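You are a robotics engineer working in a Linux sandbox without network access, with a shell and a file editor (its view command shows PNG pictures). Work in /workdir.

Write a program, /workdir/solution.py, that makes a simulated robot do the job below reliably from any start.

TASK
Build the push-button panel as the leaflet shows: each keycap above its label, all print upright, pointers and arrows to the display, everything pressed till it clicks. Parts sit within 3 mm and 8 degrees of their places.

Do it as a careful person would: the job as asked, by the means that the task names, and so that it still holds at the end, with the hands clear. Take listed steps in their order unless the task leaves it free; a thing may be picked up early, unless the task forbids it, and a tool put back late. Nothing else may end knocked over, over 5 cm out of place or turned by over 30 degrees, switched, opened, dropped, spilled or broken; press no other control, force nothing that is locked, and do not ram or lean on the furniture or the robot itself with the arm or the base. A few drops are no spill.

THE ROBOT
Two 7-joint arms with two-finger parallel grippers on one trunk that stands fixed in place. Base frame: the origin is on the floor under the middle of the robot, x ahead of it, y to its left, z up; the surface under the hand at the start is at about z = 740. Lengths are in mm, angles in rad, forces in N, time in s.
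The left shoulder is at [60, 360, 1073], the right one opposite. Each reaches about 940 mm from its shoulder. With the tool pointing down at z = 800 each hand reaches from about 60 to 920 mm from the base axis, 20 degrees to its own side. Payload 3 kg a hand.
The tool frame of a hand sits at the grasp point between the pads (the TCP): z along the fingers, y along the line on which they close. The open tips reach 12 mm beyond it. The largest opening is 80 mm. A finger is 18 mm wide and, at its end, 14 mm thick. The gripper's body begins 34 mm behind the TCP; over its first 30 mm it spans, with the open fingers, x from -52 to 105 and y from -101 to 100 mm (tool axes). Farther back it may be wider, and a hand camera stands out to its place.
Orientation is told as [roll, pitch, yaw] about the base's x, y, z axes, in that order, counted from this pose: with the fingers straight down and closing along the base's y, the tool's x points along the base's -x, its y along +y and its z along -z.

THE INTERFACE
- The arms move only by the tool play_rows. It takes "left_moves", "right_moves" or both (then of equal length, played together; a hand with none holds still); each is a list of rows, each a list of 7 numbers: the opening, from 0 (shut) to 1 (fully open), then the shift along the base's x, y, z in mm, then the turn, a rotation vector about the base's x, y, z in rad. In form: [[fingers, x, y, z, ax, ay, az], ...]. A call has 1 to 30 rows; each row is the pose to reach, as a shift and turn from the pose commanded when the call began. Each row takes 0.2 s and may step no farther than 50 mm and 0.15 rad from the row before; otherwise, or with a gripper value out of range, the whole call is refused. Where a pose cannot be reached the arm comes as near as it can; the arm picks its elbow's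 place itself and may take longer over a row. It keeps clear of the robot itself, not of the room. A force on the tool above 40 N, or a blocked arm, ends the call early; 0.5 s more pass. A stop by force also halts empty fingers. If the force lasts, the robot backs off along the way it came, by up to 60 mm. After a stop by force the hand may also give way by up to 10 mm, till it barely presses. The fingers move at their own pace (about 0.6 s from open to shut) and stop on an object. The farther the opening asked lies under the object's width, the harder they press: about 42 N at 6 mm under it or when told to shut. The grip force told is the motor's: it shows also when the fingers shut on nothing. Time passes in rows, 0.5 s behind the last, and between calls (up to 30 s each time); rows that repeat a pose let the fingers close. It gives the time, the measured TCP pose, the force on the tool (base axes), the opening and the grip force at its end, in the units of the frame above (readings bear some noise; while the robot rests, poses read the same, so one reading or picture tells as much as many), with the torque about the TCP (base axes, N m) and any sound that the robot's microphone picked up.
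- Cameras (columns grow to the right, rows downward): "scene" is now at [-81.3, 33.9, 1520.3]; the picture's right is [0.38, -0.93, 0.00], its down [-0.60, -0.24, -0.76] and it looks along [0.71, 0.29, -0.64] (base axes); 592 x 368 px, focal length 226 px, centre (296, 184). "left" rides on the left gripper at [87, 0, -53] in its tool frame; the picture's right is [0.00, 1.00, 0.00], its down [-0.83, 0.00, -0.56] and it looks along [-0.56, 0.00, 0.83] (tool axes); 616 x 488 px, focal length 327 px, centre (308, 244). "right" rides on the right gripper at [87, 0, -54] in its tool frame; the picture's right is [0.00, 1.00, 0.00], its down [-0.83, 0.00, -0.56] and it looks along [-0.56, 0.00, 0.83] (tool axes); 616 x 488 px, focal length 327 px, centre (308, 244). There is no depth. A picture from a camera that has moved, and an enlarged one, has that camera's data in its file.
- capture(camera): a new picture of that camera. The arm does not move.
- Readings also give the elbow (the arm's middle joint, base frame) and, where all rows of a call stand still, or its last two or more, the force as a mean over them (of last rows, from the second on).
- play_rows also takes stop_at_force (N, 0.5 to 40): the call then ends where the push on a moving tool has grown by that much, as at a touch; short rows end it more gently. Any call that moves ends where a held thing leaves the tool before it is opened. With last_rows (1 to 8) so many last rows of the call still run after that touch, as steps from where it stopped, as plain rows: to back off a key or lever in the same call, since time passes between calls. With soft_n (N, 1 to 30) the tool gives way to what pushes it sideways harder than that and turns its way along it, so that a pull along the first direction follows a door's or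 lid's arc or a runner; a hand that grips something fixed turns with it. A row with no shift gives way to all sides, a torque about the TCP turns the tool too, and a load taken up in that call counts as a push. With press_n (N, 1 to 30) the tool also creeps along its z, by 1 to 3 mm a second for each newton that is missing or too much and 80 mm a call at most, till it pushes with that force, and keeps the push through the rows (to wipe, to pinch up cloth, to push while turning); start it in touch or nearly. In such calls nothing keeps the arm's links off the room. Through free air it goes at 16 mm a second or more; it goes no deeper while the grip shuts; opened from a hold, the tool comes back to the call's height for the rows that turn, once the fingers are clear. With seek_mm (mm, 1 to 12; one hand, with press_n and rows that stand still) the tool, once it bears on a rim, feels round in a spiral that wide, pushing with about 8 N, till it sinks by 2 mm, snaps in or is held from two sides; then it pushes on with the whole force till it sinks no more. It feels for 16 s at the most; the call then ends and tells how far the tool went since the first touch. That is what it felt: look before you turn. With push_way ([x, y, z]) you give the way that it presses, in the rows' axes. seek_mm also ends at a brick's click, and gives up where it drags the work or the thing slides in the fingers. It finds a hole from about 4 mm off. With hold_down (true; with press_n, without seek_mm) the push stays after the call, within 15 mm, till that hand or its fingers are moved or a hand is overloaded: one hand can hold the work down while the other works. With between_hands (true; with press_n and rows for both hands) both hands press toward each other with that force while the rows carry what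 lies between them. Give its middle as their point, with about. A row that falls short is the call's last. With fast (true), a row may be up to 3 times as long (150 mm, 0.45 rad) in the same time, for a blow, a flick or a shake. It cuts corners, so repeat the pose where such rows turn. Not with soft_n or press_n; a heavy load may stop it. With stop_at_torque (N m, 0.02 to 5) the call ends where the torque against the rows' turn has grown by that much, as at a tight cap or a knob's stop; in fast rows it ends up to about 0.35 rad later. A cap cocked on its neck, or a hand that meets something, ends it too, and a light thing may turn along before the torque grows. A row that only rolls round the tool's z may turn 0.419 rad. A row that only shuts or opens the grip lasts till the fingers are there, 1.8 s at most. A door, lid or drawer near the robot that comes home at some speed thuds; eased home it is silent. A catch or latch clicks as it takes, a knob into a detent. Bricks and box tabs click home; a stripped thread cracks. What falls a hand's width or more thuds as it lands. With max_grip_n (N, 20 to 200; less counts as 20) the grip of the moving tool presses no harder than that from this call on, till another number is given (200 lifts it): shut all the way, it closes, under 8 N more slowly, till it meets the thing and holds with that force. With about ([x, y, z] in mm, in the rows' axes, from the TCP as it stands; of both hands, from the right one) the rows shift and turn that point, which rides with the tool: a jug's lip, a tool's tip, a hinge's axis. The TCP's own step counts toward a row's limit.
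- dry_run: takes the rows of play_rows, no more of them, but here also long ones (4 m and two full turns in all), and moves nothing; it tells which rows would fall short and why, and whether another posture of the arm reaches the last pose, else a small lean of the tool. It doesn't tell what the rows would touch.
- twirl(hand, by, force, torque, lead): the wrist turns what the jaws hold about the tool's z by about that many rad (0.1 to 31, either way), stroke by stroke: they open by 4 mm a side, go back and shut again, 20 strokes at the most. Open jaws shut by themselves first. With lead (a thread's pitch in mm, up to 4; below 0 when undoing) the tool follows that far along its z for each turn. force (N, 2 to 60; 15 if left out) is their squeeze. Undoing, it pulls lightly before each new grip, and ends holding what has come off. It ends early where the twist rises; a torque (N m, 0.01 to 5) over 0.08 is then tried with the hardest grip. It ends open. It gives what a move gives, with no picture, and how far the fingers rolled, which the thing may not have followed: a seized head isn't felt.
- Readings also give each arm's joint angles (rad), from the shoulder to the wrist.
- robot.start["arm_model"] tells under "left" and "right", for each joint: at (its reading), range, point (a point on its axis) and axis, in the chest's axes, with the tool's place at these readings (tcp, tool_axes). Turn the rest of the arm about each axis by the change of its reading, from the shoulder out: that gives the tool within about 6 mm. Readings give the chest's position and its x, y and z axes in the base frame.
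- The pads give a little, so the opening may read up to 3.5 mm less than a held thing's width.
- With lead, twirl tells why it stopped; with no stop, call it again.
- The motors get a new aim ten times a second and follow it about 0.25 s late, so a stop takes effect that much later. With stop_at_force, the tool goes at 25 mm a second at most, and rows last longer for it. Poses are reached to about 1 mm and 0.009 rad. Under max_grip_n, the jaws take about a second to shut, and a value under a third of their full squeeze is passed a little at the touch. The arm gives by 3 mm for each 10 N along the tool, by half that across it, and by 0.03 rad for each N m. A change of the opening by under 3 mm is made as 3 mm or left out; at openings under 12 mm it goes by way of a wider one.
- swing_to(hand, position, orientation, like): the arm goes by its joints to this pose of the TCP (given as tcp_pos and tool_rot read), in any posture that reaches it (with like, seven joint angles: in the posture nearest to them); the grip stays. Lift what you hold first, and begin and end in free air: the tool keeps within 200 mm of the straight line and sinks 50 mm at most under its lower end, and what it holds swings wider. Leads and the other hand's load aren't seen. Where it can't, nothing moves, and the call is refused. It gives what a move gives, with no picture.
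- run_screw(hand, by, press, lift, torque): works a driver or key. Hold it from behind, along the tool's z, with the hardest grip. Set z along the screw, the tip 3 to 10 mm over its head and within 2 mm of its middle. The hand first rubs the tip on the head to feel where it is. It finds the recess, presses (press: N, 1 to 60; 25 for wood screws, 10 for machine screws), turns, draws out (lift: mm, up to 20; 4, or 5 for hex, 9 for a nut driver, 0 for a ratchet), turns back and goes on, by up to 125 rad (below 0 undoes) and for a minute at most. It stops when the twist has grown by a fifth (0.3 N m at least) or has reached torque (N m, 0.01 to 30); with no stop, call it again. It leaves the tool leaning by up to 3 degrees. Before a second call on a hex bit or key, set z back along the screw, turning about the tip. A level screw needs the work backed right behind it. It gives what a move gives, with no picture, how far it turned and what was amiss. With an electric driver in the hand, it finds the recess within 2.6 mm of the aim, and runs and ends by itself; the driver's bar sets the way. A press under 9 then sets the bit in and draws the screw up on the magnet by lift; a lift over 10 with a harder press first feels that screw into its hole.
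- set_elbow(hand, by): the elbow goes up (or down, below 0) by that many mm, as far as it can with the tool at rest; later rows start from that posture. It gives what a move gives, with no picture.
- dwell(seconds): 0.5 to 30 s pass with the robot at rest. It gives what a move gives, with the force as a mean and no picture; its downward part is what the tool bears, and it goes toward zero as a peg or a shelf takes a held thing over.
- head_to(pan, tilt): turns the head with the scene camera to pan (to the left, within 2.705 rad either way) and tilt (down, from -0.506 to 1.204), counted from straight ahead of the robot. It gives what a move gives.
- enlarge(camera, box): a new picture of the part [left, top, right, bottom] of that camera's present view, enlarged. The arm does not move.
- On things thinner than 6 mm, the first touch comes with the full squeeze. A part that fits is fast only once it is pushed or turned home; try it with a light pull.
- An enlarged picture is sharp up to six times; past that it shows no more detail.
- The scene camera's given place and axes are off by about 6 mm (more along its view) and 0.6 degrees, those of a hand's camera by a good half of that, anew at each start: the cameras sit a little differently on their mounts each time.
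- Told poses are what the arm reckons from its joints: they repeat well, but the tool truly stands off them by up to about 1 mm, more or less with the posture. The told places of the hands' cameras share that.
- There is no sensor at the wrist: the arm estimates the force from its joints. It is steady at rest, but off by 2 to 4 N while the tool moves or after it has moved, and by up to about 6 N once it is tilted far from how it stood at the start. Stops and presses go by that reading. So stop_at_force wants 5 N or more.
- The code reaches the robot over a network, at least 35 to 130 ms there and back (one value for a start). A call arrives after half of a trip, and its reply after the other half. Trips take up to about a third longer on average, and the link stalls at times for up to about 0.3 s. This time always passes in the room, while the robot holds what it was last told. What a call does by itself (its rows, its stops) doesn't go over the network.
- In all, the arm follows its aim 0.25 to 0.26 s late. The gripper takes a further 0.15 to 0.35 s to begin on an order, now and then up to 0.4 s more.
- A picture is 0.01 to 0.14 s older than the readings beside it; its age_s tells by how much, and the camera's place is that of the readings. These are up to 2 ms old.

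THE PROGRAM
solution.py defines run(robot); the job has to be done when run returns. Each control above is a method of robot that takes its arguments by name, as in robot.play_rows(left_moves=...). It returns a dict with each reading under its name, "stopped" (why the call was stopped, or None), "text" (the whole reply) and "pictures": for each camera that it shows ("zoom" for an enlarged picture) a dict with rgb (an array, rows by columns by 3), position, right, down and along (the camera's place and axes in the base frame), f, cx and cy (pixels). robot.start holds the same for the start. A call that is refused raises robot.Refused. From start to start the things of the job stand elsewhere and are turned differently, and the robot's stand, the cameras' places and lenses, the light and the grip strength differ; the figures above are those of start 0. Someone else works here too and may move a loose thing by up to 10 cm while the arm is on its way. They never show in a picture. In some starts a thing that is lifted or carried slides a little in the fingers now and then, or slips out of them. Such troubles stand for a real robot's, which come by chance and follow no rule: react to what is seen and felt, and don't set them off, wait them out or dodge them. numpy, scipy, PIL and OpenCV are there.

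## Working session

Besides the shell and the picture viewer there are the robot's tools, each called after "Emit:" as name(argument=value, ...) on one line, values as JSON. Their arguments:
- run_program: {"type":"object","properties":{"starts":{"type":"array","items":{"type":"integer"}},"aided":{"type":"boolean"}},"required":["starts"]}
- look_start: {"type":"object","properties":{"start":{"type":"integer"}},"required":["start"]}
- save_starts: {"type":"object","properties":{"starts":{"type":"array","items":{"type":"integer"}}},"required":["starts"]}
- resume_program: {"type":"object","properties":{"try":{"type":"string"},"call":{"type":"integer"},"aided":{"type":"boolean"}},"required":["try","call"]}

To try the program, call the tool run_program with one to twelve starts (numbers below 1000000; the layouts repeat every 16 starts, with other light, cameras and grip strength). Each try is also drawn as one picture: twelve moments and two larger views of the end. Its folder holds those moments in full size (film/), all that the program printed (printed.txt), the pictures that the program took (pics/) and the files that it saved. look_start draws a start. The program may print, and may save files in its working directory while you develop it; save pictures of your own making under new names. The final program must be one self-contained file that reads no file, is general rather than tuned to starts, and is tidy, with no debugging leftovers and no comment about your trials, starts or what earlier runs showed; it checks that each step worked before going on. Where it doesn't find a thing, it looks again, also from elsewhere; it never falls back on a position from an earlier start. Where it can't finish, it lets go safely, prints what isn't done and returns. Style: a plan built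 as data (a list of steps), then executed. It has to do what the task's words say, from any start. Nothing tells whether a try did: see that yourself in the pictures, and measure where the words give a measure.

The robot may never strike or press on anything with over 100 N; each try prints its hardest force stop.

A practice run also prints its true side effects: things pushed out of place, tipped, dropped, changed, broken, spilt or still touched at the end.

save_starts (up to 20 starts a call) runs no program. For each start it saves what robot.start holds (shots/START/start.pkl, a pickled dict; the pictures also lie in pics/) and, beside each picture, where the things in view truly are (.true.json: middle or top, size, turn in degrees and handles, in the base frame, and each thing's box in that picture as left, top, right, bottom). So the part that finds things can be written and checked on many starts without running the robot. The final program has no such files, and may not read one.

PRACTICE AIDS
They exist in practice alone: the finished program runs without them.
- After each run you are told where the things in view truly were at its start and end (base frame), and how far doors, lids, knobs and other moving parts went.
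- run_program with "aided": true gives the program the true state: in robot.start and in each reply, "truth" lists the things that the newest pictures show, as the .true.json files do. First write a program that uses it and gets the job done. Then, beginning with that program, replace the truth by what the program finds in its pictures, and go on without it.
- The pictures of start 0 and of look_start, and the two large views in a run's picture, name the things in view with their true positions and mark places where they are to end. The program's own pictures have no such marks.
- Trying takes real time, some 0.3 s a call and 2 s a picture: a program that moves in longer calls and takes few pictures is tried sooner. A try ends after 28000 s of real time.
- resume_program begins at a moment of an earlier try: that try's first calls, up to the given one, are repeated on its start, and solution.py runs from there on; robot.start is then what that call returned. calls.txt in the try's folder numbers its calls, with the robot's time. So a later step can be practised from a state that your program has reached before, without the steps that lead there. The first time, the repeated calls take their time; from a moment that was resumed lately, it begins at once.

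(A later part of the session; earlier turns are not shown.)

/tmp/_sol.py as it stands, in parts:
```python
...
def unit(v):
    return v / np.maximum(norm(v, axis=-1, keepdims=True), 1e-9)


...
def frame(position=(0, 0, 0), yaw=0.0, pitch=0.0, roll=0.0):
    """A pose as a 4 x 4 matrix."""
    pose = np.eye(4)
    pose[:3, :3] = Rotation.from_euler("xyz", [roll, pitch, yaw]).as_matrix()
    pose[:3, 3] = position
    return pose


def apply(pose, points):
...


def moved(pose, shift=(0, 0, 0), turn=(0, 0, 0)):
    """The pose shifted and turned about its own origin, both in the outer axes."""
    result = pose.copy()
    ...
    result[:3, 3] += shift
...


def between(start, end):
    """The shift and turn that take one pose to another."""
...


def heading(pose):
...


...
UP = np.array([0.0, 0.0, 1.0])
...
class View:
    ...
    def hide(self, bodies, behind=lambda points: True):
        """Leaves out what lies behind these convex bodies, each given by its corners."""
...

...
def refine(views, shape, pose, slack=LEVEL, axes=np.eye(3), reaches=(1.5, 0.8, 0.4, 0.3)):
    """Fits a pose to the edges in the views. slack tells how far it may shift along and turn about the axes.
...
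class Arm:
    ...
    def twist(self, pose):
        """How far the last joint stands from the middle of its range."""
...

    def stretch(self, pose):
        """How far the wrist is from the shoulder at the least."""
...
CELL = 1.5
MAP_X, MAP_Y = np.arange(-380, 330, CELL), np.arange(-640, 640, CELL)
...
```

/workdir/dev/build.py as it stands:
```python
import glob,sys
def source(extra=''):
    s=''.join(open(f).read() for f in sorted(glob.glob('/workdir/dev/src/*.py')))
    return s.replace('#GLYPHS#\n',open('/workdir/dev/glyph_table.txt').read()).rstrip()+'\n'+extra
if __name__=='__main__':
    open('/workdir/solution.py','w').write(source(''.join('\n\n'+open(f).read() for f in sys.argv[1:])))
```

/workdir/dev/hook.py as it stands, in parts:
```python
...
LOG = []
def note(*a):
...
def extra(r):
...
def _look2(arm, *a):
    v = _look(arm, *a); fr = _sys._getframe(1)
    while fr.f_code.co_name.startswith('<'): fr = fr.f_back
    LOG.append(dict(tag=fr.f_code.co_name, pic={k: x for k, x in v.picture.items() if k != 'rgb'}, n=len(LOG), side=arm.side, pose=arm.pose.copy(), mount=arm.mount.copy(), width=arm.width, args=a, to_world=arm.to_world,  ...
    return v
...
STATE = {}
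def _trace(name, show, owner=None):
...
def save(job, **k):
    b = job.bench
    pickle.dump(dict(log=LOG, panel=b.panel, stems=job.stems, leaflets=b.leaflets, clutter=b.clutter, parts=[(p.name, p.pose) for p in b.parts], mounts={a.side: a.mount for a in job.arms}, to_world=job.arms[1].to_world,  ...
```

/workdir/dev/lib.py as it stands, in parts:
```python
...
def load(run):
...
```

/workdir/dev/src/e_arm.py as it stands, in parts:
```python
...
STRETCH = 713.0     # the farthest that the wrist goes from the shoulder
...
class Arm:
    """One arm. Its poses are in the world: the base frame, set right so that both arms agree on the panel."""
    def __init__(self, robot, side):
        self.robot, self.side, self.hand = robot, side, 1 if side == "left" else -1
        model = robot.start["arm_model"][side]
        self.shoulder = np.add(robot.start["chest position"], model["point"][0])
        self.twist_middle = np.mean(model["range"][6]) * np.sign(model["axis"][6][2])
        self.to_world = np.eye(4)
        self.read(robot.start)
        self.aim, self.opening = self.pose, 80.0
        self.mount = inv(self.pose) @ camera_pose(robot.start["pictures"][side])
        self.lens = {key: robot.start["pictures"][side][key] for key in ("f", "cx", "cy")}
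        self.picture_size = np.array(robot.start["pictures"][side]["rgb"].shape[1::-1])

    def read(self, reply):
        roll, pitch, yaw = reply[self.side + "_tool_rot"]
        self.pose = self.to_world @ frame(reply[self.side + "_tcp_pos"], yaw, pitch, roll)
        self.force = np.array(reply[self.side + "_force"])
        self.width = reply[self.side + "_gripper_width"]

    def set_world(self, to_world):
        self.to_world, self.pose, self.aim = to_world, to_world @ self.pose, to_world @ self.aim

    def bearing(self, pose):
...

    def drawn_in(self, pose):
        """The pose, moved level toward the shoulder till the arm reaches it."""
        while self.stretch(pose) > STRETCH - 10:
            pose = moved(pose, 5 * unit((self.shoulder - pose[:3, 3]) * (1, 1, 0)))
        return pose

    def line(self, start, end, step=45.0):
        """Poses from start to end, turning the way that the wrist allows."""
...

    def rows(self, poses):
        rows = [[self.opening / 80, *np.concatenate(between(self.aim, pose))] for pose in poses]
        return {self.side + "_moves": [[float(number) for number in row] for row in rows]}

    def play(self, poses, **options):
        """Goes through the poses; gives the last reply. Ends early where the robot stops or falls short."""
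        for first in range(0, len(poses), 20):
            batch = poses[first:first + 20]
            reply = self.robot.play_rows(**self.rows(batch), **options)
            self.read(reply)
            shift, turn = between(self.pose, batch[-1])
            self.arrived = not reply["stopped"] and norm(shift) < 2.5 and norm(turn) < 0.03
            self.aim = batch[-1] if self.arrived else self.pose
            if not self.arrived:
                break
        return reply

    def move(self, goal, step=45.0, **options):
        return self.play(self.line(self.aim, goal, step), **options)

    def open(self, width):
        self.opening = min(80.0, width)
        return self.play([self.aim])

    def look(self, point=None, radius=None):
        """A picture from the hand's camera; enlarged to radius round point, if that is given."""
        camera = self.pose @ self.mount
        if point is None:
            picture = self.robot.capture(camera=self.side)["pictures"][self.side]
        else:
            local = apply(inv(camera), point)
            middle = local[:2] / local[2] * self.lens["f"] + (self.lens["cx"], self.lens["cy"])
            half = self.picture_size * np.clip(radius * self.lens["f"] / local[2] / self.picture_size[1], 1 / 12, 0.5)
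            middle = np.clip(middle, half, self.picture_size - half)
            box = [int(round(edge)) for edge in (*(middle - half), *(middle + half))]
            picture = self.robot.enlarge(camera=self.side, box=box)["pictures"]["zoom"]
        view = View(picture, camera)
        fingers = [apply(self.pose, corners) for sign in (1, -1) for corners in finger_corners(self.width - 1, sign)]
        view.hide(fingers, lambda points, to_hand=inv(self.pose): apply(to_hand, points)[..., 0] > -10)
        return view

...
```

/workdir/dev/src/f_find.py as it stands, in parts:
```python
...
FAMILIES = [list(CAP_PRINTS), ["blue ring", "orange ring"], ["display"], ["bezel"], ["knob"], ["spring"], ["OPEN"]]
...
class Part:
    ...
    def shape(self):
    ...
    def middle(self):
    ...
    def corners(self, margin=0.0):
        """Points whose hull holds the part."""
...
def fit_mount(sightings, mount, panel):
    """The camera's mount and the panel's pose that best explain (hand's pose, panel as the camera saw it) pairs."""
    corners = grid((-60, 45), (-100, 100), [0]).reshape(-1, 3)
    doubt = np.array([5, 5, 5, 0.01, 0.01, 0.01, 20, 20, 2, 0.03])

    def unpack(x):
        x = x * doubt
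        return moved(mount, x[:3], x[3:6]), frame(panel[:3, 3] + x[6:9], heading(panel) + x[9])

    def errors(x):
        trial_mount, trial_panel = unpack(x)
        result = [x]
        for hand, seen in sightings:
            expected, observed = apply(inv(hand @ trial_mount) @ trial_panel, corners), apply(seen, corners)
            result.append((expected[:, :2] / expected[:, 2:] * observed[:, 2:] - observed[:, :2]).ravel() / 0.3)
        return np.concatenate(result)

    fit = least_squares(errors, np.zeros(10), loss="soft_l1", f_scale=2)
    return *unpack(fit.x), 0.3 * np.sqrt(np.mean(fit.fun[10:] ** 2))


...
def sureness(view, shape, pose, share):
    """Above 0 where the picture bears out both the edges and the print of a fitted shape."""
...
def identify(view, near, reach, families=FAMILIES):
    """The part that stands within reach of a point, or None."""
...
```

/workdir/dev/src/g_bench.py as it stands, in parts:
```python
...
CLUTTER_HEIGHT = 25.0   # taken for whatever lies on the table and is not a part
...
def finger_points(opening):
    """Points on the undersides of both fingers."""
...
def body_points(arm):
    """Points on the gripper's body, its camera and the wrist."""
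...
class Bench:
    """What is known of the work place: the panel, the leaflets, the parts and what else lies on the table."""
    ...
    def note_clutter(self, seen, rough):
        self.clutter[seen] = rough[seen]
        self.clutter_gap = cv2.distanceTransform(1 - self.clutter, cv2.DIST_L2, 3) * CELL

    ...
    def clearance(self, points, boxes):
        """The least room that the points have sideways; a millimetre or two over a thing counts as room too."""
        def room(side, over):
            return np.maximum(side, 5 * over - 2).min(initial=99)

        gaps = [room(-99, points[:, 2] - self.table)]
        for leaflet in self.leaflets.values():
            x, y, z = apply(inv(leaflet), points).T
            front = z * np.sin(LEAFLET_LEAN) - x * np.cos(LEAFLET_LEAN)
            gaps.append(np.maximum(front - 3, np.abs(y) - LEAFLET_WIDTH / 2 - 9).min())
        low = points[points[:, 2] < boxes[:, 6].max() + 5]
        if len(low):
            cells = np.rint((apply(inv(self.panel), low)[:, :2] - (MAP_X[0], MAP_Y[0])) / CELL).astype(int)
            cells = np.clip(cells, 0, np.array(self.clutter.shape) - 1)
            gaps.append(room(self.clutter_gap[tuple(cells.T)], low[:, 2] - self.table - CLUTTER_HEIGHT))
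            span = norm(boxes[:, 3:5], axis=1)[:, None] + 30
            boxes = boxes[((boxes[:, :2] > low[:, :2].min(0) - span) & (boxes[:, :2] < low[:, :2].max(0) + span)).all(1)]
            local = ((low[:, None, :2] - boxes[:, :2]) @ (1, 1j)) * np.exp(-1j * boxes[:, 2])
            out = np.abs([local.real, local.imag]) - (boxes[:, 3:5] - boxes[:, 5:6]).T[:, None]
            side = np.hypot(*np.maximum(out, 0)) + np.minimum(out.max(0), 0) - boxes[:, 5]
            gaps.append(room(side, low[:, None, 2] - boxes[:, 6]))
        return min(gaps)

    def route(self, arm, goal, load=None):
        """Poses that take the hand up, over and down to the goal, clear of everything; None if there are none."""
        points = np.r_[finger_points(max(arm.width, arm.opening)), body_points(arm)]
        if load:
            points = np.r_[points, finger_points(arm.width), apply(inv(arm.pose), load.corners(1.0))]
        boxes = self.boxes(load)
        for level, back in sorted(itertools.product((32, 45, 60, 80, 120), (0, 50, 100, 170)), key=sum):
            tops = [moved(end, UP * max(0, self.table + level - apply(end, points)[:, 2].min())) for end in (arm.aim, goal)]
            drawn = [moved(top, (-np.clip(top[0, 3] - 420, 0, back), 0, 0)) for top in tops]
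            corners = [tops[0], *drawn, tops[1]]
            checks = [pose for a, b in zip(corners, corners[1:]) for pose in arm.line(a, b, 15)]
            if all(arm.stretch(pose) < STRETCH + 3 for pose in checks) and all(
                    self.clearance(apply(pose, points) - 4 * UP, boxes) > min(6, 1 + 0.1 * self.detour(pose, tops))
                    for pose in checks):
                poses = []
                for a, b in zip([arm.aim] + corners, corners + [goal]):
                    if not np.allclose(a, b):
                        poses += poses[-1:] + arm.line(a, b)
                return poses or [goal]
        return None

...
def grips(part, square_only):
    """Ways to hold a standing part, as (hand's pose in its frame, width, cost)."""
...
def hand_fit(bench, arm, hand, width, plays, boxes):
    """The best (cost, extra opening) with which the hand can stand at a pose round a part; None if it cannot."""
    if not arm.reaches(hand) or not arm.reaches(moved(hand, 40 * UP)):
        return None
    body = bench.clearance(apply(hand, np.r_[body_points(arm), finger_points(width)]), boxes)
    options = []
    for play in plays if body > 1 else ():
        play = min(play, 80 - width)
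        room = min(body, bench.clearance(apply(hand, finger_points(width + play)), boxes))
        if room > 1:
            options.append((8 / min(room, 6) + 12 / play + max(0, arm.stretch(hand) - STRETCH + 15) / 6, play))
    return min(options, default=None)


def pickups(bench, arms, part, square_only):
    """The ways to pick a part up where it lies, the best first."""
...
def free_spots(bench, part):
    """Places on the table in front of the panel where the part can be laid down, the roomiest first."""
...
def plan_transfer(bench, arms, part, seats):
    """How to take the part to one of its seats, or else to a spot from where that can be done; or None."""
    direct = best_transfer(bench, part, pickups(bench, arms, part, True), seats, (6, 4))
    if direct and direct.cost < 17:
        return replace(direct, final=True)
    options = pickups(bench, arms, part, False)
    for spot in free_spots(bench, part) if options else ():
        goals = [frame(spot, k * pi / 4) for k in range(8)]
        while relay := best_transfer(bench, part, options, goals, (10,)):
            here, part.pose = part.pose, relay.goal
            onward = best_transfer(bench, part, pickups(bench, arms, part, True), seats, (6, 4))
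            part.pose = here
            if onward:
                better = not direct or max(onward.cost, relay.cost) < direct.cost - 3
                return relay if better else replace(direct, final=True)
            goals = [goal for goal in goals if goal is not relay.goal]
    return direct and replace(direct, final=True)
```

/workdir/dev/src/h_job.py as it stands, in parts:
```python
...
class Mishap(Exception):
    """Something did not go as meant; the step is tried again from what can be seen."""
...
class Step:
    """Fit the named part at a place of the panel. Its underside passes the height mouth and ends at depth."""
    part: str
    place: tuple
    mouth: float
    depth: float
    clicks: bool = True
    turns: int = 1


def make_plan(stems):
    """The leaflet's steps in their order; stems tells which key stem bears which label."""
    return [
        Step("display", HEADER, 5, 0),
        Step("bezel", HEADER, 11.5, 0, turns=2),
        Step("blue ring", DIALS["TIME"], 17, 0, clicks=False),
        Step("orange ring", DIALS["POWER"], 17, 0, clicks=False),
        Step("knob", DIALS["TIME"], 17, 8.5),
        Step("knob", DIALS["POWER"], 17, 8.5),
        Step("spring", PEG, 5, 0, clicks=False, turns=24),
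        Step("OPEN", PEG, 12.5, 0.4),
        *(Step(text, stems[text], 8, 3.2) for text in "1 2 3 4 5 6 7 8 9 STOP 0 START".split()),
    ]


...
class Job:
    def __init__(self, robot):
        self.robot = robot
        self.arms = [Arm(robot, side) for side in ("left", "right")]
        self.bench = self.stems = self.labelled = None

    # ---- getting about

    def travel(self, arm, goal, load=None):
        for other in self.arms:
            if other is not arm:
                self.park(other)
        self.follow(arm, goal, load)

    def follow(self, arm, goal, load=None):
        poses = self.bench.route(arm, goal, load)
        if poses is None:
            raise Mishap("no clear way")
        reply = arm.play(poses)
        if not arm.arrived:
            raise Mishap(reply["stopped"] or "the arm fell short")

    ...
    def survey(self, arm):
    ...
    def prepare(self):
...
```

```bash
cd /workdir; cat dev/e6.py | head -120; cat dev/mkglyphs.py; wc dev/glyph_table.txt
```

```text
def calibrate(arm, panel, stems):
    side = np.sign(arm.shoulder[1]); sightings = []
    for yaw, pitch, distance in [(0, 0.2, 220), (0, -0.25, 200), (0, 0.65, 200), (1.5, 0.2, 200), (-1.5, 0.2, 200), (-1.5*side, 0.6, 200), (-3*side,0.2,200)]:
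        goal = arm.drawn_in(arm.viewpoint(apply(panel, (-10, 20 * side, 0)), distance, yaw, pitch, 0.45))
        if not arm.reaches(goal): note('skip', yaw); continue
        arm.move(goal); view = snap(arm, 'cal')
        seen, share = find_panel(view, panel, 20, 0.03)
        if not stems:
            stems = read_labels(view, refine([view], BARE_PANEL, seen, FREE)[0]); note(stems)
        places = {text: (x - LABEL_BELOW_STEM, y) for text, (x, y) in stems.items()}
        places.update({text: (x - LABEL_BELOW_DIAL, y) for text, (x, y) in DIALS.items()})
        labelled = labelled_panel(places)
        seen, s2 = refine([view], labelled, refine([view], BARE_PANEL, seen, FREE, reaches=(2, 1))[0], FREE, reaches=(1, .6, .4, .3))
        sightings.append((arm.pose, inv(view.pose) @ seen)); LOG[-1]['seen'] = sightings[-1][1]
        note(arm.side, yaw, pitch, arm.arrived, round(share, 2), round(s2, 2), seen[:3, 3])
    mount, panel, err = fit_mount(sightings, arm.mount, panel, labelled.marks[::20])
    note('mount', *between(arm.mount, mount), panel[:3, 3], heading(panel) * 1000, err)
    arm.mount = mount
    return panel, stems


def run(robot):
    L, R = Arm(robot, 'left'), Arm(robot, 'right')
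    p = robot.start['pictures']['scene']
    panel, share = find_panel(View(p, camera_pose(p)), frame((680, 0, 760)), 220, 0.2)
    park = lambda A: A.move(frame((400, 480 * np.sign(A.shoulder[1]), 1000)))
    park(R); park(L); stems = None; found = []; panels = []
    for A in (L, R):
        side = np.sign(A.shoulder[1])
        panel, stems = calibrate(A, panel, stems); panels.append(panel)
        plane = apply(panel, grid(MAP_X, MAP_Y, [5 - PLATE_HEIGHT])[:, :, 0])
        for x, y in [(-340, 110), (-340, 380), (-60, 380), (-60, 110)]:
            goal = A.drawn_in(frame(apply(panel, (x, y * side, 280)) - A.mount[:3, 3])); A.move(goal)
            view = snap(A, 'survey'); LOG[-1]['panel'] = panel
            view.hide([apply(panel, np.r_[grid((-96, 96), (-152, 152), (-20, -14)).reshape(-1, 3), grid((-82, 82), (-127, 127), (0, 8)).reshape(-1, 3)]),
                       apply(panel, np.r_[grid((150,), (-205, 205), (-20,)), grid((300,), (-205, 205), (240,))].reshape(-1, 3))])
            seen, rough = rough_patches(view, plane)
            for c in cv2.findContours(rough, cv2.RETR_EXTERNAL, cv2.CHAIN_APPROX_SIMPLE)[0]:
                (j, i), r = cv2.minEnclosingCircle(c); at = plane[int(i), int(j)] - (0, 0, 5); r *= CELL
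                if r < 4 or r > 75 or any(norm(at - f[2][:3, 3]) < 12 for f in found) or apply(inv(panel), at)[1] < -520: continue
                z = snap(A, 'zoom', at + (0, 0, 5), max(r + 12, 28)); LOG[-1].update(at=at, r=r, panel=panel)
                res = identify(z, at, max(8, r * .6))
                if res and res[0][0] > (.85 if SHAPES[res[0][1]].ink else .65): found.append(res[0])
        park(A)
    print(len(found), sorted(f[1][:2] for f in found))
    save(found=found, panels=panels, stems=stems)
import sys; sys.path.insert(0,'dev')
from glyphs2 import *
import base64, textwrap
try: DY=pickle.load(open('dev/glyph_yaw.pkl','rb'))
except Exception: DY={}
def loops(im,res,ch,eps):
    g=cv2.GaussianBlur(im[...,ch].astype(np.float32),(0,0),.05/res)
    bgm=cv2.medianBlur(g.astype(np.uint8),5); bg=np.median(np.r_[g[0],g[-1],g[:,0],g[:,-1]]); lo,hi=np.percentile(g,[3,97]); fg=lo if bg-lo>hi-bg else hi
    m=(g-bg)/(fg-bg)>.5; far=cv2.dilate(m.astype(np.uint8),np.ones((int(.7/res),)*2))==0
    yy,xx=np.mgrid[:g.shape[0],:g.shape[1]]/100; A=np.stack([xx*0+1,xx,yy,xx*xx,xx*yy,yy*yy],-1); B=A@np.linalg.lstsq(A[far],g[far],rcond=None)[0]
    q=g/B; fq=np.median(q[cv2.erode(m.astype(np.uint8),np.ones((int(.3/res),)*2))>0]); m=((q-1)/(fq-1)>.5).astype(np.uint8)
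    cs=[c for c in cv2.findContours(m,cv2.RETR_LIST,cv2.CHAIN_APPROX_NONE)[0] if cv2.contourArea(c)*res*res>.4 and c.min()>0]
    from scipy.ndimage import gaussian_filter1d
    out=[]
    for c in cs:
        s=gaussian_filter1d(c[:,0].astype(np.float32),2,axis=0,mode='wrap'); out.append(cv2.approxPolyDP(s[:,None],eps/res,True)[:,0]*res)
    return out
G={}; res=.0125
for n,w in words.items():
    t=truth[n]; v=V(n,'left' if n=='stop' else 'right')[0]
    pose=[t['centre'][0]+.5,t['centre'][1],np.radians(t['yaw']+90+DY.get(w,0)),739.8]
    off={'stop':(-.1,1.3)}.get(n,(0,0)); pose[:2]=W(np.array([[*off,0]]),pose)[0,:2]
    G[w]=loops(face(v,pose,12,7.5,6.5 if len(w)==1 else 9.8,res),res,0 if w=='START' else 1,.035 if len(w)==1 else .04)
L+=L7
for tag,w,pose,h,hw in [('open0','OPEN',[428.3,186.5,96.9,739.8],16.5,(8,20)),('display0','12:00',[660.8,410.4,116.5,739.8],11,(8.5,24.5))]:
    v=V(tag[:-1])[2 if w=='OPEN' else 0]; pose[2]=np.radians(pose[2]+DY.get(w,0)); G[w]=loops(face(v,pose,h,*hw,.025),.025,1,.08)
for n in ('TIME','POWER'):
    c=X[names.index(n)]; G[n]=loops(face(V1[-1],[c[0],c[1],np.radians(DY.get(n,0)),760],0,5.1,{4:14,5:21}[len(n)],.025),.025,1,.07)
src='GLYPHS = {\n'; img=np.zeros((600,1500),np.uint8); x0=y0=5; U={}
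for w,ls in G.items():
    P_=np.concatenate(ls); lo,hi=P_.min(0),P_.max(0); print(w,(hi-lo)[::-1].round(2),len(P_),len(ls))
    U[w]=[l-(lo+hi)/2 for l in ls]
    s=' '.join(base64.b64encode(np.round((l-lo)/(hi-lo)*255).astype(np.uint8).tobytes()).decode() for l in ls)
    k=len(w)+8; parts=[s[i:i+116-k-2] for i in range(0,len(s),116-k-2)]
    src+='    "%s": '%w+('\n'+' '*k).join('"%s"'%p for p in parts)+',\n'
    if x0+(hi-lo)[0]*15>1490: x0=5; y0+=200
    cv2.polylines(img,[np.int32(((l-lo)*15+[x0,y0])*8) for l in ls],True,255,1,cv2.LINE_AA,3); x0+=(hi-lo)[0]*15+15
src+='}\n'; open('dev/glyph_table.txt','w').write(src); print(len(src))
o=np.zeros((600,1500,3),np.uint8)
for k,(a,b) in enumerate([('6','9'),('0','0'),('8','8')]):
    cv2.polylines(o,[np.int32((l*45+[250+500*k,300])*8) for l in U[a]],True,(0,255,0),1,cv2.LINE_AA,3)
    cv2.polylines(o,[np.int32((-l*45+[250+500*k,300])*8) for l in U[b]],True,(255,0,255),1,cv2.LINE_AA,3)
cv2.imwrite('pics/a.png',np.vstack([np.dstack([img]*3),o]))
  48  105 4537 dev/glyph_table.txt
```

```bash
cd /workdir; python - <<'E'
import re
p='dev/src/e_arm.py'; s=open(p).read()
s=s.replace('''        self.to_world = np.eye(4)
        self.read(robot.start)
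''','''        self.to_world = np.eye(4)
        self.load = self.hold = None    # the part in the fingers, and its pose in the hand's frame
        self.arrived, self.clicked = True, False
        self.read(robot.start)
''')
s=s.replace('''        self.width = reply[self.side + "_gripper_width"]
''','''        self.width = reply[self.side + "_gripper_width"]
        self.clicked |= "snap" in reply["text"]
        if self.load:
            self.load.pose = self.pose @ self.hold
''')
a=s.index('    def rows(self, poses):'); b=s.index('    def look(self')
s=s[:a]+'''    def rows(self, poses):
        to_base = inv(self.to_world)
        rows = [[self.opening / 80, *np.concatenate(between(to_base @ self.aim, to_base @ pose))] for pose in poses]
        return {self.side + "_moves": [[float(number) for number in row] for row in rows]}

    def play(self, poses, give=2.5, **options):
        """Goes through the poses; ends early where the robot stops, or stays more than give short of them."""
        for first in range(0, len(poses), 20):
            batch = poses[first:first + 20]
            reply = self.robot.play_rows(**self.rows(batch), **options)
            self.read(reply)
            shift, turn = between(self.pose, batch[-1])
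            self.arrived = not reply["stopped"] and norm(shift) < give and norm(turn) < give / 80
            self.aim = batch[-1] if self.arrived else self.pose
            if not self.arrived:
                break
        return reply

    def nudge(self, goal, step=45.0, **options):
        """Moves by just what lies between the measured pose and goal, so that a standing error drops out."""
        return self.play(self.line(self.aim, moved(self.aim, *between(self.pose, goal)), step), **options)

    def lower(self, goal):
        """Goes gently down to goal, or till the hand meets something."""
        self.nudge(goal, 4.0, give=8, stop_at_force=6)

    def rise(self, height):
        self.play(self.line(self.aim, self.drawn_in(moved(self.aim, height * UP), 0), 25), give=8)

    def push(self, force):
        """Pushes down harder bit by bit, yielding sideways, till it clicks or the push has that force; then eases."""
        inward = unit((self.shoulder - self.pose[:3, 3]) * (1, 1, 0))
        for _ in range(12):
            missing = force - self.force[2]
            if self.clicked or missing < 1.5:
                break
            depth = min(2.4, 0.27 * missing)
            self.play([moved(self.aim, 0.1 * self.force * (1, 1, 0) + depth * (0.15 * inward - UP))], give=16)
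            if not self.arrived:
                break
        self.play([self.pose], give=16)

    def open(self, width):
        self.opening = np.clip(width, 0, 80)
        self.play([self.aim], give=8)

'''+s[b:]
s=s.replace('''    def drawn_in(self, pose):''','''    def drawn_in(self, pose, margin=10):''').replace("> STRETCH - 10:","> STRETCH - margin:")
open(p,'w').write(s)

p='dev/src/g_bench.py'; s=open(p).read()
s=s.replace('''    def route(self, arm, goal, load=None):''','''    def route(self, arm, goal):''')
s=s.replace('''        if load:
            points = np.r_[points, finger_points(arm.width), apply(inv(arm.pose), load.corners(1.0))]
        boxes = self.boxes(load)
''','''        if arm.load:
            points = np.r_[points, apply(inv(arm.pose), arm.load.corners(1.0))]
        boxes = self.boxes(arm.load)
''')
open(p,'w').write(s)

p='dev/src/h_job.py'; s=open(p).read()
s=s.replace('goal, load=None):','goal):').replace('self.follow(arm, goal, load)','self.follow(arm, goal)').replace('route(arm, goal, load)','route(arm, goal)')
s=s.replace('''DIALS["TIME"], 17, 0, clicks''','''DIALS["TIME"], 8, 0, clicks''').replace('''DIALS["POWER"], 17, 0, clicks''','''DIALS["POWER"], 8, 0, clicks''')
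s=s.replace('''    turns: int = 1

''','''    turns: int = 1

    def seats(self, panel):
        """The poses in which the part is rightly fitted."""
        return [panel @ frame((*self.place, self.depth), 2 * pi * k / self.turns) for k in range(self.turns)]

''',1)
s=s.replace('''        self.bench = self.stems = self.labelled = None
''','''        self.bench = self.stems = self.labelled = None
        self.fitted = {}
''')
open(p,'w').write(s.rstrip()+'\n\n')

p='dev/src/f_find.py'; s=open(p).read()
s=s.replace("doubt = np.array([5, 5, 5, 0.01, 0.01, 0.01, 20, 20, 2, 0.03])","doubt = np.array([5, 5, 5, 0.01, 0.01, 0.01, 20, 20, 0.5, 0.03])")
open(p,'w').write(s)
E
cat > dev/src/i_work.py <<'E'
    # ---- looking closely

    def close_view(self, arm, point, radius, subject=None):
        """An enlarged picture round a point, leaving out what the parts before it cover."""
        view = arm.look(point, radius)
        limit = norm((point - view.eye)[:2]) if subject else np.inf
        view.hide([part.corners(1.0) for part in self.bench.parts
                   if part is not subject and norm((part.middle - view.eye)[:2]) < limit])
        return view

    def sight(self, arm, part):
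        """Looks at a loose part and notes how it stands now; forgets it if it is gone."""
        view = self.close_view(arm, part.middle, part.shape.radius + 8, part)
        family = [names for names in FAMILIES if part.name in names]
        found = identify(view, (*part.middle[:2], self.bench.table), 9, family)
        if not found:
            self.bench.parts.remove(part)
            raise Mishap(f"the {part.name} is no longer there")
        part.name, part.pose = found.name, found.pose

    def check_hold(self, arm):
        """Finds how the part sits in the fingers."""
        part = arm.load
        view = arm.look(part.middle, part.shape.radius + 6)
        pose, share = refine([view], part.shape, part.pose, (3, 1, 0.3, 0.005, 0.01, 0.05), arm.pose[:3, :3])
        if sureness(view, part.shape, pose, share) < 0:
            raise Mishap(f"the {part.name} sits badly in the fingers")
        part.pose, arm.hold = pose, inv(arm.pose) @ pose

    def panel_here(self, arm, step):
        """The panel's pose as the camera sees it from here."""
        panel = self.bench.panel
        view = self.close_view(arm, apply(panel, (*step.place, 0)), 62)
        pose, share = refine([view], self.labelled, panel, (1, 1, 0.3, 0.002, 0.002, 0.004), reaches=(1.2, 0.7, 0.4, 0.3))
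        return pose if share > 0.4 else panel

    # ---- handling a part

    def pick(self, part, transfer):
        """Takes the part up; False if a close look shows it otherwise than planned for."""
        arm, name, planned = transfer.arm, part.name, part.pose
        arm.opening = transfer.width + transfer.play
        self.travel(arm, moved(part.pose @ transfer.grip, 28 * UP))
        self.sight(arm, part)
        shift, turn = between(planned, part.pose)
        if part.shape.round:
            transfer.grip, turn = frame(yaw=-turn[2] * (name == "spring")) @ transfer.grip, turn * (name != "spring")
        if part.name != name or norm(shift) > 2.5 or norm(turn) > 0.08:
            return False
        hand = part.pose @ transfer.grip
        arm.nudge(moved(hand, (part.shape.size[2] + 3) * UP))
        arm.lower(hand)
        if norm(between(arm.pose, hand)[0]) > 2.2:
            raise Mishap(f"the fingers met something at the {name}")
        arm.open(transfer.width - 7)
        if abs(arm.width + 1 - transfer.width) > 2.5:
            raise Mishap(f"the fingers missed the {name}")
        hold = inv(arm.pose) @ part.pose
        hold[1, 3] = 0
        arm.load, arm.hold = part, hold
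        return True

    def let_go(self, arm, play):
        arm.load = None
        arm.open(arm.width + 1 + play)
        arm.rise(28)

    def lay_down(self, arm, goal):
        """Stands the held part on the table."""
        self.travel(arm, moved(goal, 20 * UP) @ inv(arm.hold))
        arm.lower(moved(goal, -1.5 * UP) @ inv(arm.hold))
        arm.play([arm.pose], give=8)
        self.let_go(arm, 10)

    def insert(self, step, transfer):
        """Brings the held part to its place and presses it home; gives the seat as it was seen."""
        arm, seat = transfer.arm, transfer.goal

        def hand_at(height):
            return moved(seat, (height - step.depth) * UP) @ inv(arm.hold)

        self.travel(arm, hand_at(30))
        self.check_hold(arm)
        arm.nudge(hand_at(step.mouth + 10))
        seat = self.panel_here(arm, step) @ inv(self.bench.panel) @ seat
        self.check_hold(arm)
        arm.clicked = False
        arm.nudge(hand_at(step.mouth + 2.5))
        arm.lower(hand_at(step.depth - 1))
        short = arm.load.pose[2, 3] - seat[2, 3]
        if short > 3:
            arm.rise(4)
            arm.lower(hand_at(step.depth - 1))
        arm.push(35 if step.clicks else 8)
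        self.let_go(arm, transfer.release)
        return seat

    def inspect(self, arm, part, seat):
        """How far a released part stands from its seat."""
        view = self.close_view(arm, apply(seat, part.shape.middle), part.shape.radius + 8, part)
        part.pose, share = refine([view], part.shape, part.pose, (3, 3, 3, 0.02, 0.02, 0.1))
        return (*between(seat, part.pose), sureness(view, part.shape, part.pose, share))

    def choose(self, step):
        """The loose part for a step."""
        twin = {"6": "9", "9": "6"}.get(step.part)
        loose = [part for part in self.bench.parts if not part.seated]
        for part in loose:
            if part.name == step.part:
                return part
        for part in loose:
            if part.name == twin:
                part.name, part.pose = step.part, part.pose @ frame(yaw=pi)
                return part
        for arm in self.arms:
            self.survey(arm)
            if any(part.name in (step.part, twin) and not part.seated for part in self.bench.parts):
                return self.choose(step)
        raise Mishap(f"the {step.part} was not found")

    def attempt(self, step):
        part = self.choose(step)
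        transfer = plan_transfer(self.bench, self.arms, part, step.seats(self.bench.panel))
        if transfer is None:
            raise Mishap(f"no way to take the {step.part}")
        if not self.pick(part, transfer):
            return
        if not transfer.final:
            self.lay_down(transfer.arm, transfer.goal)
            return
        seat = self.insert(step, transfer)
        self.inspect(transfer.arm, part, seat)
        part.seated, self.fitted[step] = True, part

    def recover(self):
        for arm in self.arms:
            if arm.load and arm.width > arm.opening + 3:
                self.lay_down(arm, frame(free_spots(self.bench, arm.load)[0], heading(arm.load.pose)))
            elif arm.load:
                self.bench.parts.remove(arm.load)
                arm.load = None
            elif arm.pose[2, 3] < self.bench.table + 40:
                arm.open(max(arm.width + 4, arm.opening))
                arm.rise(28)

    def carry_out(self, step):
        for _ in range(8):
            try:
                self.attempt(step)
            except Mishap:
                self.recover()
            if step in self.fitted:
                return
        raise Mishap(f"the {step.part} could not be fitted")
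E
cat >> dev/hook.py <<'E'
def _wrap_robot(robot):
    f = robot.play_rows
    class R:
        def __getattr__(s, k): return getattr(robot, k)
        def play_rows(s, **k):
            r = f(**k); STATE['reply'] = r; return r
    return R()
_play = Arm.play
MOVES = []
def _play2(arm, poses, *a, **k):
    r = _play(arm, poses, *a, **k); fr = _sys._getframe(1); tag = fr.f_code.co_name + '<' + fr.f_back.f_code.co_name
    MOVES.append(dict(tag=tag, step=STATE.get('step'), side=arm.side, goal=poses[-1], pose=arm.pose, force=arm.force, width=arm.width, t=r['time'], text=extra(r), stopped=r['stopped']))
    if STATE.get('step'):
        sh, tu = between(poses[-1], arm.pose)
        note(f"    {r['time']:.1f} {arm.side[0]} {tag:18s}", arm.pose[:3, 3], 'err', sh, (tu * 1000).round(), 'F', arm.force.round(1), 'w', arm.width, extra(r)[:200], r['stopped'] or '')
    return r
Arm.play = _play2
def _p(T): return f"{T[:3, 3]} {np.degrees(Rotation.from_matrix(T[:3, :3]).as_euler('xyz')).round(1)}"
_trace('plan_transfer', lambda t, b, a, p, s: (p.name, _p(p.pose), t and (t.arm.side, _p(t.grip), t.play, t.release, round(t.cost, 1), t.final)))
_trace('sight', lambda r, j, a, p: LOG[-1].update(part=(p.name, p.pose)) or (p.name, _p(p.pose)), Job)
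_trace('check_hold', lambda r, j, a: LOG[-1].update(part=(a.load.name, a.load.pose)) or (_p(a.hold),), Job)
_trace('pick', lambda r, j, p, t: (r, r and _p(t.arm.hold)), Job)
_trace('panel_here', lambda r, j, a, s: LOG[-1].update(seen=r, parts=[(p.name, p.pose) for p in j.bench.parts]) or (apply(r, (*s.place, 0)) - apply(j.bench.panel, (*s.place, 0)), (between(j.bench.panel, r)[1] * 1000).round(1)), Job)
_trace('inspect', lambda r, j, a, p, s: LOG[-1].update(part=(p.name, p.pose), seat=s) or (r[0], np.degrees(r[1]).round(1), round(r[2], 2), 'CLICK' if a.clicked else 'silent'), Job)
_trace('attempt', lambda *a: None, Job)
_carry = Job.carry_out
def _carry2(job, step):
    STATE['step'] = step.part; note('==', step.part, round(_time.process_time())); _carry(job, step)
Job.carry_out = _carry2
E
sed -i 's/parts=\[(p.name, p.pose) for p in b.parts\], mounts/parts=[(p.name, p.pose) for p in b.parts], moves=MOVES, mounts/' dev/hook.py
sed -i "s/    while fr.f_code.co_name.startswith('<'): fr = fr.f_back/    while fr.f_code.co_name.startswith(('<', 'close_view')): fr = fr.f_back/" dev/hook.py
cat > dev/e8.py <<'E'
def run(robot):
    job = Job(robot); first = None
    try:
        job.prepare(); first = [(p.name, p.pose) for p in job.bench.parts]; note(len(first), 'parts')
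        for step in make_plan(job.stems):
            job.carry_out(step)
    except Mishap as e:
        print('not done', e)
    finally:
        save(job, first=first)
E
python dev/build.py dev/hook.py dev/e8.py
cat > dev/t10.py <<'E'
from lib import *
NAMES=dict(zip('zero one two three four five six seven eight nine stop start'.split(),list('0123456789')+['STOP','START']))
def myname(n):
    for k,v in [('time dial','blue ring'),('power dial','orange ring'),('spring','spring'),('knob','knob'),('bezel','bezel'),('display','display'),('open','OPEN')]:
        if k in n.lower(): return v
    return NAMES.get(n.split()[0]) if 'keycap' in n else None
class Fake:
    def __init__(s,st): s.start=st
def setup(D):
    job=Job(Fake(D['start'])); b=job.bench=Bench(D['panel']); b.leaflets=D['leaflets']; b.note_clutter(np.ones(b.clutter.shape,bool),D['clutter']); b.parts=[Part(*p) for p in D.get('first') or D['parts']]
    for a in job.arms: a.mount=D['mounts'][a.side]
    job.stems=D['stems']; return job
def dry(job,verbose=True):
    b=job.bench
    for step in make_plan(job.stems):
        part=job.choose(step)
        for k in range(3):
            t0=time.time(); t=plan_transfer(b,job.arms,part,step.seats(b.panel))
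            if not t: print(step.part,'NONE',part.pose[:2,3]); part.pose=step.seats(b.panel)[0]; break
            a=t.arm; a.opening=a.width=t.width+t.play; g=moved(part.pose@t.grip,28*UP); r1=b.route(a,g); a.pose=a.aim=part.pose@t.grip; a.load=part; a.width=t.width
            g=moved(t.goal,(30-step.depth if t.final else 20)*UP)@t.grip; r2=b.route(a,g); a.load=None; a.pose=a.aim=moved(t.goal@t.grip,28*UP)
            e=np.degrees(Rotation.from_matrix(t.grip[:3,:3]).as_euler('xyz'))
            if verbose or not(r1 and r2) or t.cost>15: print(f'{step.part:12s}',part.pose[:2,3].round(),a.side,e[1:].round(),t.play,t.release,round(t.cost,1),t.final,r1 and len(r1),r2 and len(r2),round(time.time()-t0,1))
            part.pose=t.goal
            if t.final: break
        part.seated=True
if __name__=='__main__':
    D=load(sys.argv[1]); print({k:(v[:3,3],heading(v)) for k,v in D['leaflets'].items()}); dry(setup(D))
    cv2.imwrite('/workdir/pics/a.png',D['clutter'][::-1,::-1]*255)
E
cd dev; python t10.py 011
```

```text
{(155, 0): (array([866.43,  42.76, 741.41]), np.float64(0.006173535715418164)), (155, -730): (array([ 873.89, -682.86,  741.41]), np.float64(-0.002261739564850635))}
display      [590. 280.] left [0. 0.] 12 6 8.2 True 9 8 0.1
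bezel NONE [746.54 437.14]
blue ring    [816. 349.] left [  0. 165.] 12 6 7.9 True 10 19 0.3
orange ring  [716. 282.] left [ 0. 45.] 12 6 7.8 True 25 10 0.3
knob         [575. 163.] right [  0. 120.] 12 10 6.1 False 12 10 1.5
knob         [514. -70.] left [  0. -45.] 12 6 7.4 True 36 25 0.6
knob         [473.  67.] left [   0. -150.] 12 6 7.2 True 8 11 0.4
spring       [808. 253.] left [  0. -30.] 12 6 8.9 True 15 10 1.3
OPEN         [896. 402.] left [ -17. -152.] 12 10 21.9 False 18 19 0.2
OPEN         [514. -70.] right [ 0. 90.] 12 6 7.3 True 40 19 0.1
1            [ 467. -265.] left [  0. -90.] 12 6 7.2 True 31 18 0.1
2            [ 685. -169.] right [-9. 90.] 12 6 8.3 True 15 14 0.1
3            [ 557. -121.] right [ 0. 90.] 12 6 6.7 True 12 11 0.1
4            [534.  93.] right [0. 0.] 12 6 7.8 True 11 25 0.1
5 NONE [576.69 -67.45]
6 NONE [ 811.91 -141.85]
7            [ 582. -200.] left [0. 0.] 12 6 7.6 True 9 16 0.1
8 NONE [ 872.49 -282.35]
9 NONE [557.63  -3.8 ]
STOP         [432. -33.] left [0. 0.] 12 6 7.5 True 12 12 0.1
0 NONE [831.45 119.92]
START NONE [ 764.4  -187.54]
```

```bash
cd /workdir/dev; sed -i 's/seats, (6, 4))/seats, RELEASES)/; s/if room > 1:/if room > 0.5:/' src/g_bench.py; sed -i 's/^CLUTTER_HEIGHT = 25.0 .*/&\nRELEASES = (6, 4, 2.4)  # by how much the fingers may open to leave a part on the panel/' src/g_bench.py; cat > t11.py <<'E'
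from t10 import *
D=load('011'); job=setup(D); b=job.bench; plan=make_plan(job.stems)
d=job.choose(plan[0]); d.pose=plan[0].seats(b.panel)[0]; d.seated=True
part=job.choose(plan[1]); print(part.pose, np.degrees(heading(part.pose)))
for t in pickups(b,job.arms,part,False): print(t.arm.side,np.degrees(Rotation.from_matrix(t.grip[:3,:3]).as_euler('xyz')).round(),t.cost)
a=job.arms[0]; boxes=b.boxes(part)
for g,w,c in grips(part,True):
    if abs(g[2,2]-1)>1e-6: continue
    for h in [part.pose@g]+[s@g for s in plan[1].seats(b.panel)]:
        print(round(w),a.stretch(h).round(),a.twist(h).round(2),b.clearance(apply(h,body_points(a)),boxes),b.clearance(apply(h,finger_points(w+6)),boxes))
cv2.imwrite('/workdir/pics/a.png',D['clutter'][::-1,::-1]*255)
E
python t11.py
```

```text
[[ -0.22  -0.97   0.   746.54]
 [  0.97  -0.22   0.   437.14]
 [  0.     0.     1.   741.41]
 [  0.     0.     0.     1.  ]] 102.92009711356373
74 613.0 2.47 94.07171678652087 0.0
74 665.0 1.12 75.4990549626128 6.000000000000114
74 665.0 -2.03 35.431329632220546 6.000000000000114
40 613.0 -2.24 93.17909911800001 0.0
40 665.0 2.69 33.75210251437768 6.000000000000114
40 665.0 -0.45 33.718318684535646 6.000000000000114
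74 613.0 -0.67 99.0 0.0
74 665.0 -2.03 35.431329632220546 6.000000000000114
74 665.0 1.12 75.4990549626128 6.000000000000114
40 613.0 0.9 92.23314568288902 0.0
40 665.0 -0.45 33.718318684535646 6.000000000000114
40 665.0 2.69 33.75210251437768 6.000000000000114
```

View /workdir/pics/a.png

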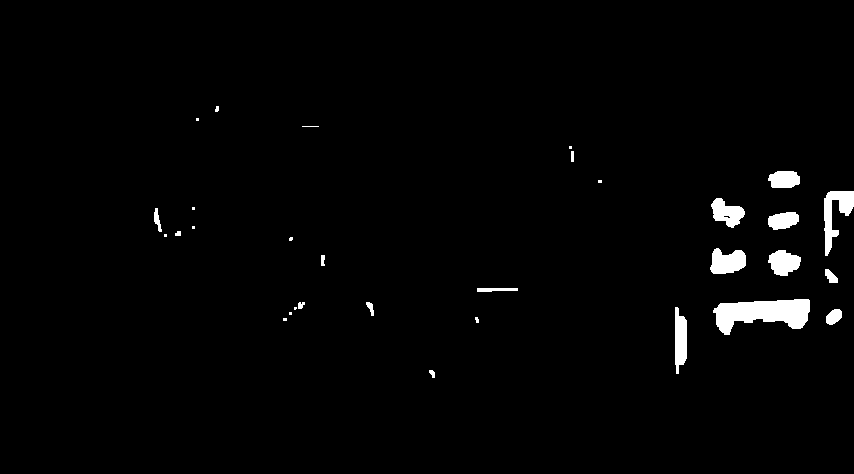

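```bash
cd /workdir/dev; python - <<'E'
p='src/g_bench.py'; s=open(p).read()
s=s.replace('''        self.clutter[seen] = rough[seen]
''','''        """Notes what a picture shows on the table besides the parts and their shadows."""
        self.clutter[seen] = cv2.morphologyEx(rough, cv2.MORPH_OPEN, np.ones((4, 4)))[seen]
        for part in self.parts:
            cells = (apply(inv(self.panel), part.corners(13.0))[:, :2] - (MAP_X[0], MAP_Y[0])) / CELL
            cv2.fillConvexPoly(self.clutter, cv2.convexHull(np.int32(cells[:, ::-1])), 0)
''')
s=s.replace('''gaps.append(room(self.clutter_gap[tuple(cells.T)], low[:, 2] - self.table - CLUTTER_HEIGHT))''','''gaps.append(max(0.7, room(self.clutter_gap[tuple(cells.T)], low[:, 2] - self.table - CLUTTER_HEIGHT)))''')
open(p,'w').write(s)
s=open('t10.py').read()
s=s.replace("b.note_clutter(np.ones(b.clutter.shape,bool),D['clutter']); b.parts=[Part(*p) for p in D.get('first') or D['parts']]","b.parts=[Part(*p) for p in D.get('first') or D['parts']]; b.note_clutter(np.ones(b.clutter.shape,bool),D['clutter'])")
open('t10.py','w').write(s)
E
python t10.py 011; cd ..; python dev/build.py dev/hook.py dev/e8.py
```

```text
{(155, 0): (array([866.43,  42.76, 741.41]), np.float64(0.006173535715418164)), (155, -730): (array([ 873.89, -682.86,  741.41]), np.float64(-0.002261739564850635))}
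display      [590. 280.] left [  0. -90.] 12 6 6.8 True 9 8 0.1
bezel        [747. 437.] left [  0. -90.] 12 6 7.5 True 15 15 0.1
blue ring    [816. 349.] left [  0. 165.] 12 6 7.9 True 8 19 0.3
orange ring  [716. 282.] left [ 0. 45.] 12 6 7.8 True 25 10 0.4
knob         [575. 163.] left [  0. -15.] 12 6 7.5 True 32 25 0.6
knob         [473.  67.] left [  0. 150.] 12 6 7.2 True 18 11 0.7
spring       [808. 253.] left [  0. -30.] 12 6 8.9 True 22 10 1.4
OPEN         [896. 402.] left [-17. 180.] 12 6 14.2 True 15 25 0.0
1            [ 467. -265.] left [  0. -90.] 12 6 7.2 True 12 18 0.1
2            [ 685. -169.] right [-9. 90.] 12 6 8.3 True 9 14 0.1
3            [ 557. -121.] right [ 0. 90.] 12 6 6.7 True 12 11 0.1
4            [534.  93.] right [0. 0.] 12 6 7.8 True 11 25 0.2
5            [577. -67.] left [  0. -90.] 12 2.4 18.3 True 12 12 0.7
6            [ 812. -142.] right [  0. 180.] 12 10 6.8 False 7 12 0.3
6            [489.   5.] right [ 0. 90.] 12 2.4 18.6 True 16 19 0.7
7            [ 582. -200.] left [0. 0.] 12 6 7.6 True 8 16 0.1
8            [ 872. -282.] right [-17. 180.] 12 10 8.8 False 10 15 0.2
8            [489.   5.] left [  0. -90.] 12 2.4 18.4 True 25 14 0.6
9            [558.  -4.] right [ 0. 90.] 12 2.4 18.4 True 20 16 0.6
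STOP         [432. -33.] left [0. 0.] 12 6 7.5 True 9 12 0.1
0            [831. 120.] left [-9. 90.] 12 10 9.3 False 9 13 0.2
0            [514.   5.] left [  0. -90.] 12 2.4 18.4 True 28 14 0.7
START        [ 764. -188.] right [ 0. 90.] 12 2.4 18.2 True 8 8 0.4
```

Emit:
run_program(starts=[1])

```text
start 1: the program ran to its end; ended at 331 s after 338 calls; force stops 1, the hardest at 40 N; side effects: none; picture: runs/012_start1/film.png
truly, at the start (base frame, mm): time dial ring middle [816.0, 348.0, 744.0], turned 43.0 degrees; power dial ring middle [717.0, 282.0, 744.0], turned -147.0 degrees; button spring middle [809.0, 252.0, 746.0], turned 64.0 degrees; seven keycap middle [584.0, -198.0, 746.0], turned 158.0 degrees; start keycap middle [766.0, -187.0, 746.0], turned -136.0 degrees; two keycap middle [686.0, -169.0, 746.0], turned 175.0 degrees; four keycap middle [535.0, 93.0, 746.0], turned 67.0 degrees; nine keycap middle [559.0, -5.0, 746.0], turned 16.0 degrees; zero keycap middle [832.0, 119.0, 746.0], turned -158.0 degrees; stop keycap middle [433.0, -34.0, 746.0], turned -167.0 degrees; one keycap middle [469.0, -265.0, 746.0], turned 148.0 degrees; six keycap middle [813.0, -144.0, 746.0], turned 90.0 degrees; three keycap middle [559.0, -123.0, 746.0], turned -155.0 degrees; eight keycap middle [875.0, -281.0, 746.0], turned 135.0 degrees; five keycap middle [578.0, -69.0, 746.0], turned -165.0 degrees; pointer knob middle [474.0, 66.0, 749.0], turned -19.0 degrees
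truly, at the end (base frame, mm): time dial ring middle [715.0, 147.0, 764.0], turned -90.0 degrees; power dial ring middle [488.0, 7.0, 744.0], turned -90.0 degrees; button spring middle [809.0, 252.0, 746.0], turned 64.0 degrees; seven keycap middle [584.0, -198.0, 746.0], turned 158.0 degrees; start keycap middle [766.0, -187.0, 746.0], turned -136.0 degrees; two keycap middle [686.0, -169.0, 746.0], turned 175.0 degrees; four keycap middle [535.0, 93.0, 746.0], turned 67.0 degrees; nine keycap middle [559.0, -5.0, 746.0], turned 16.0 degrees; zero keycap middle [832.0, 119.0, 746.0], turned -158.0 degrees; stop keycap middle [433.0, -34.0, 746.0], turned -167.0 degrees; one keycap middle [469.0, -265.0, 746.0], turned 148.0 degrees; six keycap middle [813.0, -144.0, 746.0], turned 90.0 degrees; three keycap middle [559.0, -123.0, 746.0], turned -155.0 degrees; eight keycap middle [875.0, -281.0, 746.0], turned 135.0 degrees; five keycap middle [578.0, -69.0, 746.0], turned -165.0 degrees; pointer knob middle [474.0, 66.0, 749.0], turned -19.0 degrees
solution.py:774: RuntimeWarning: overflow encountered in multiply
  self.clutter_gap = cv2.distanceTransform(1 - self.clutter, cv2.DIST_L2, 3) * CELL
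not done the orange ring could not be fitted
```

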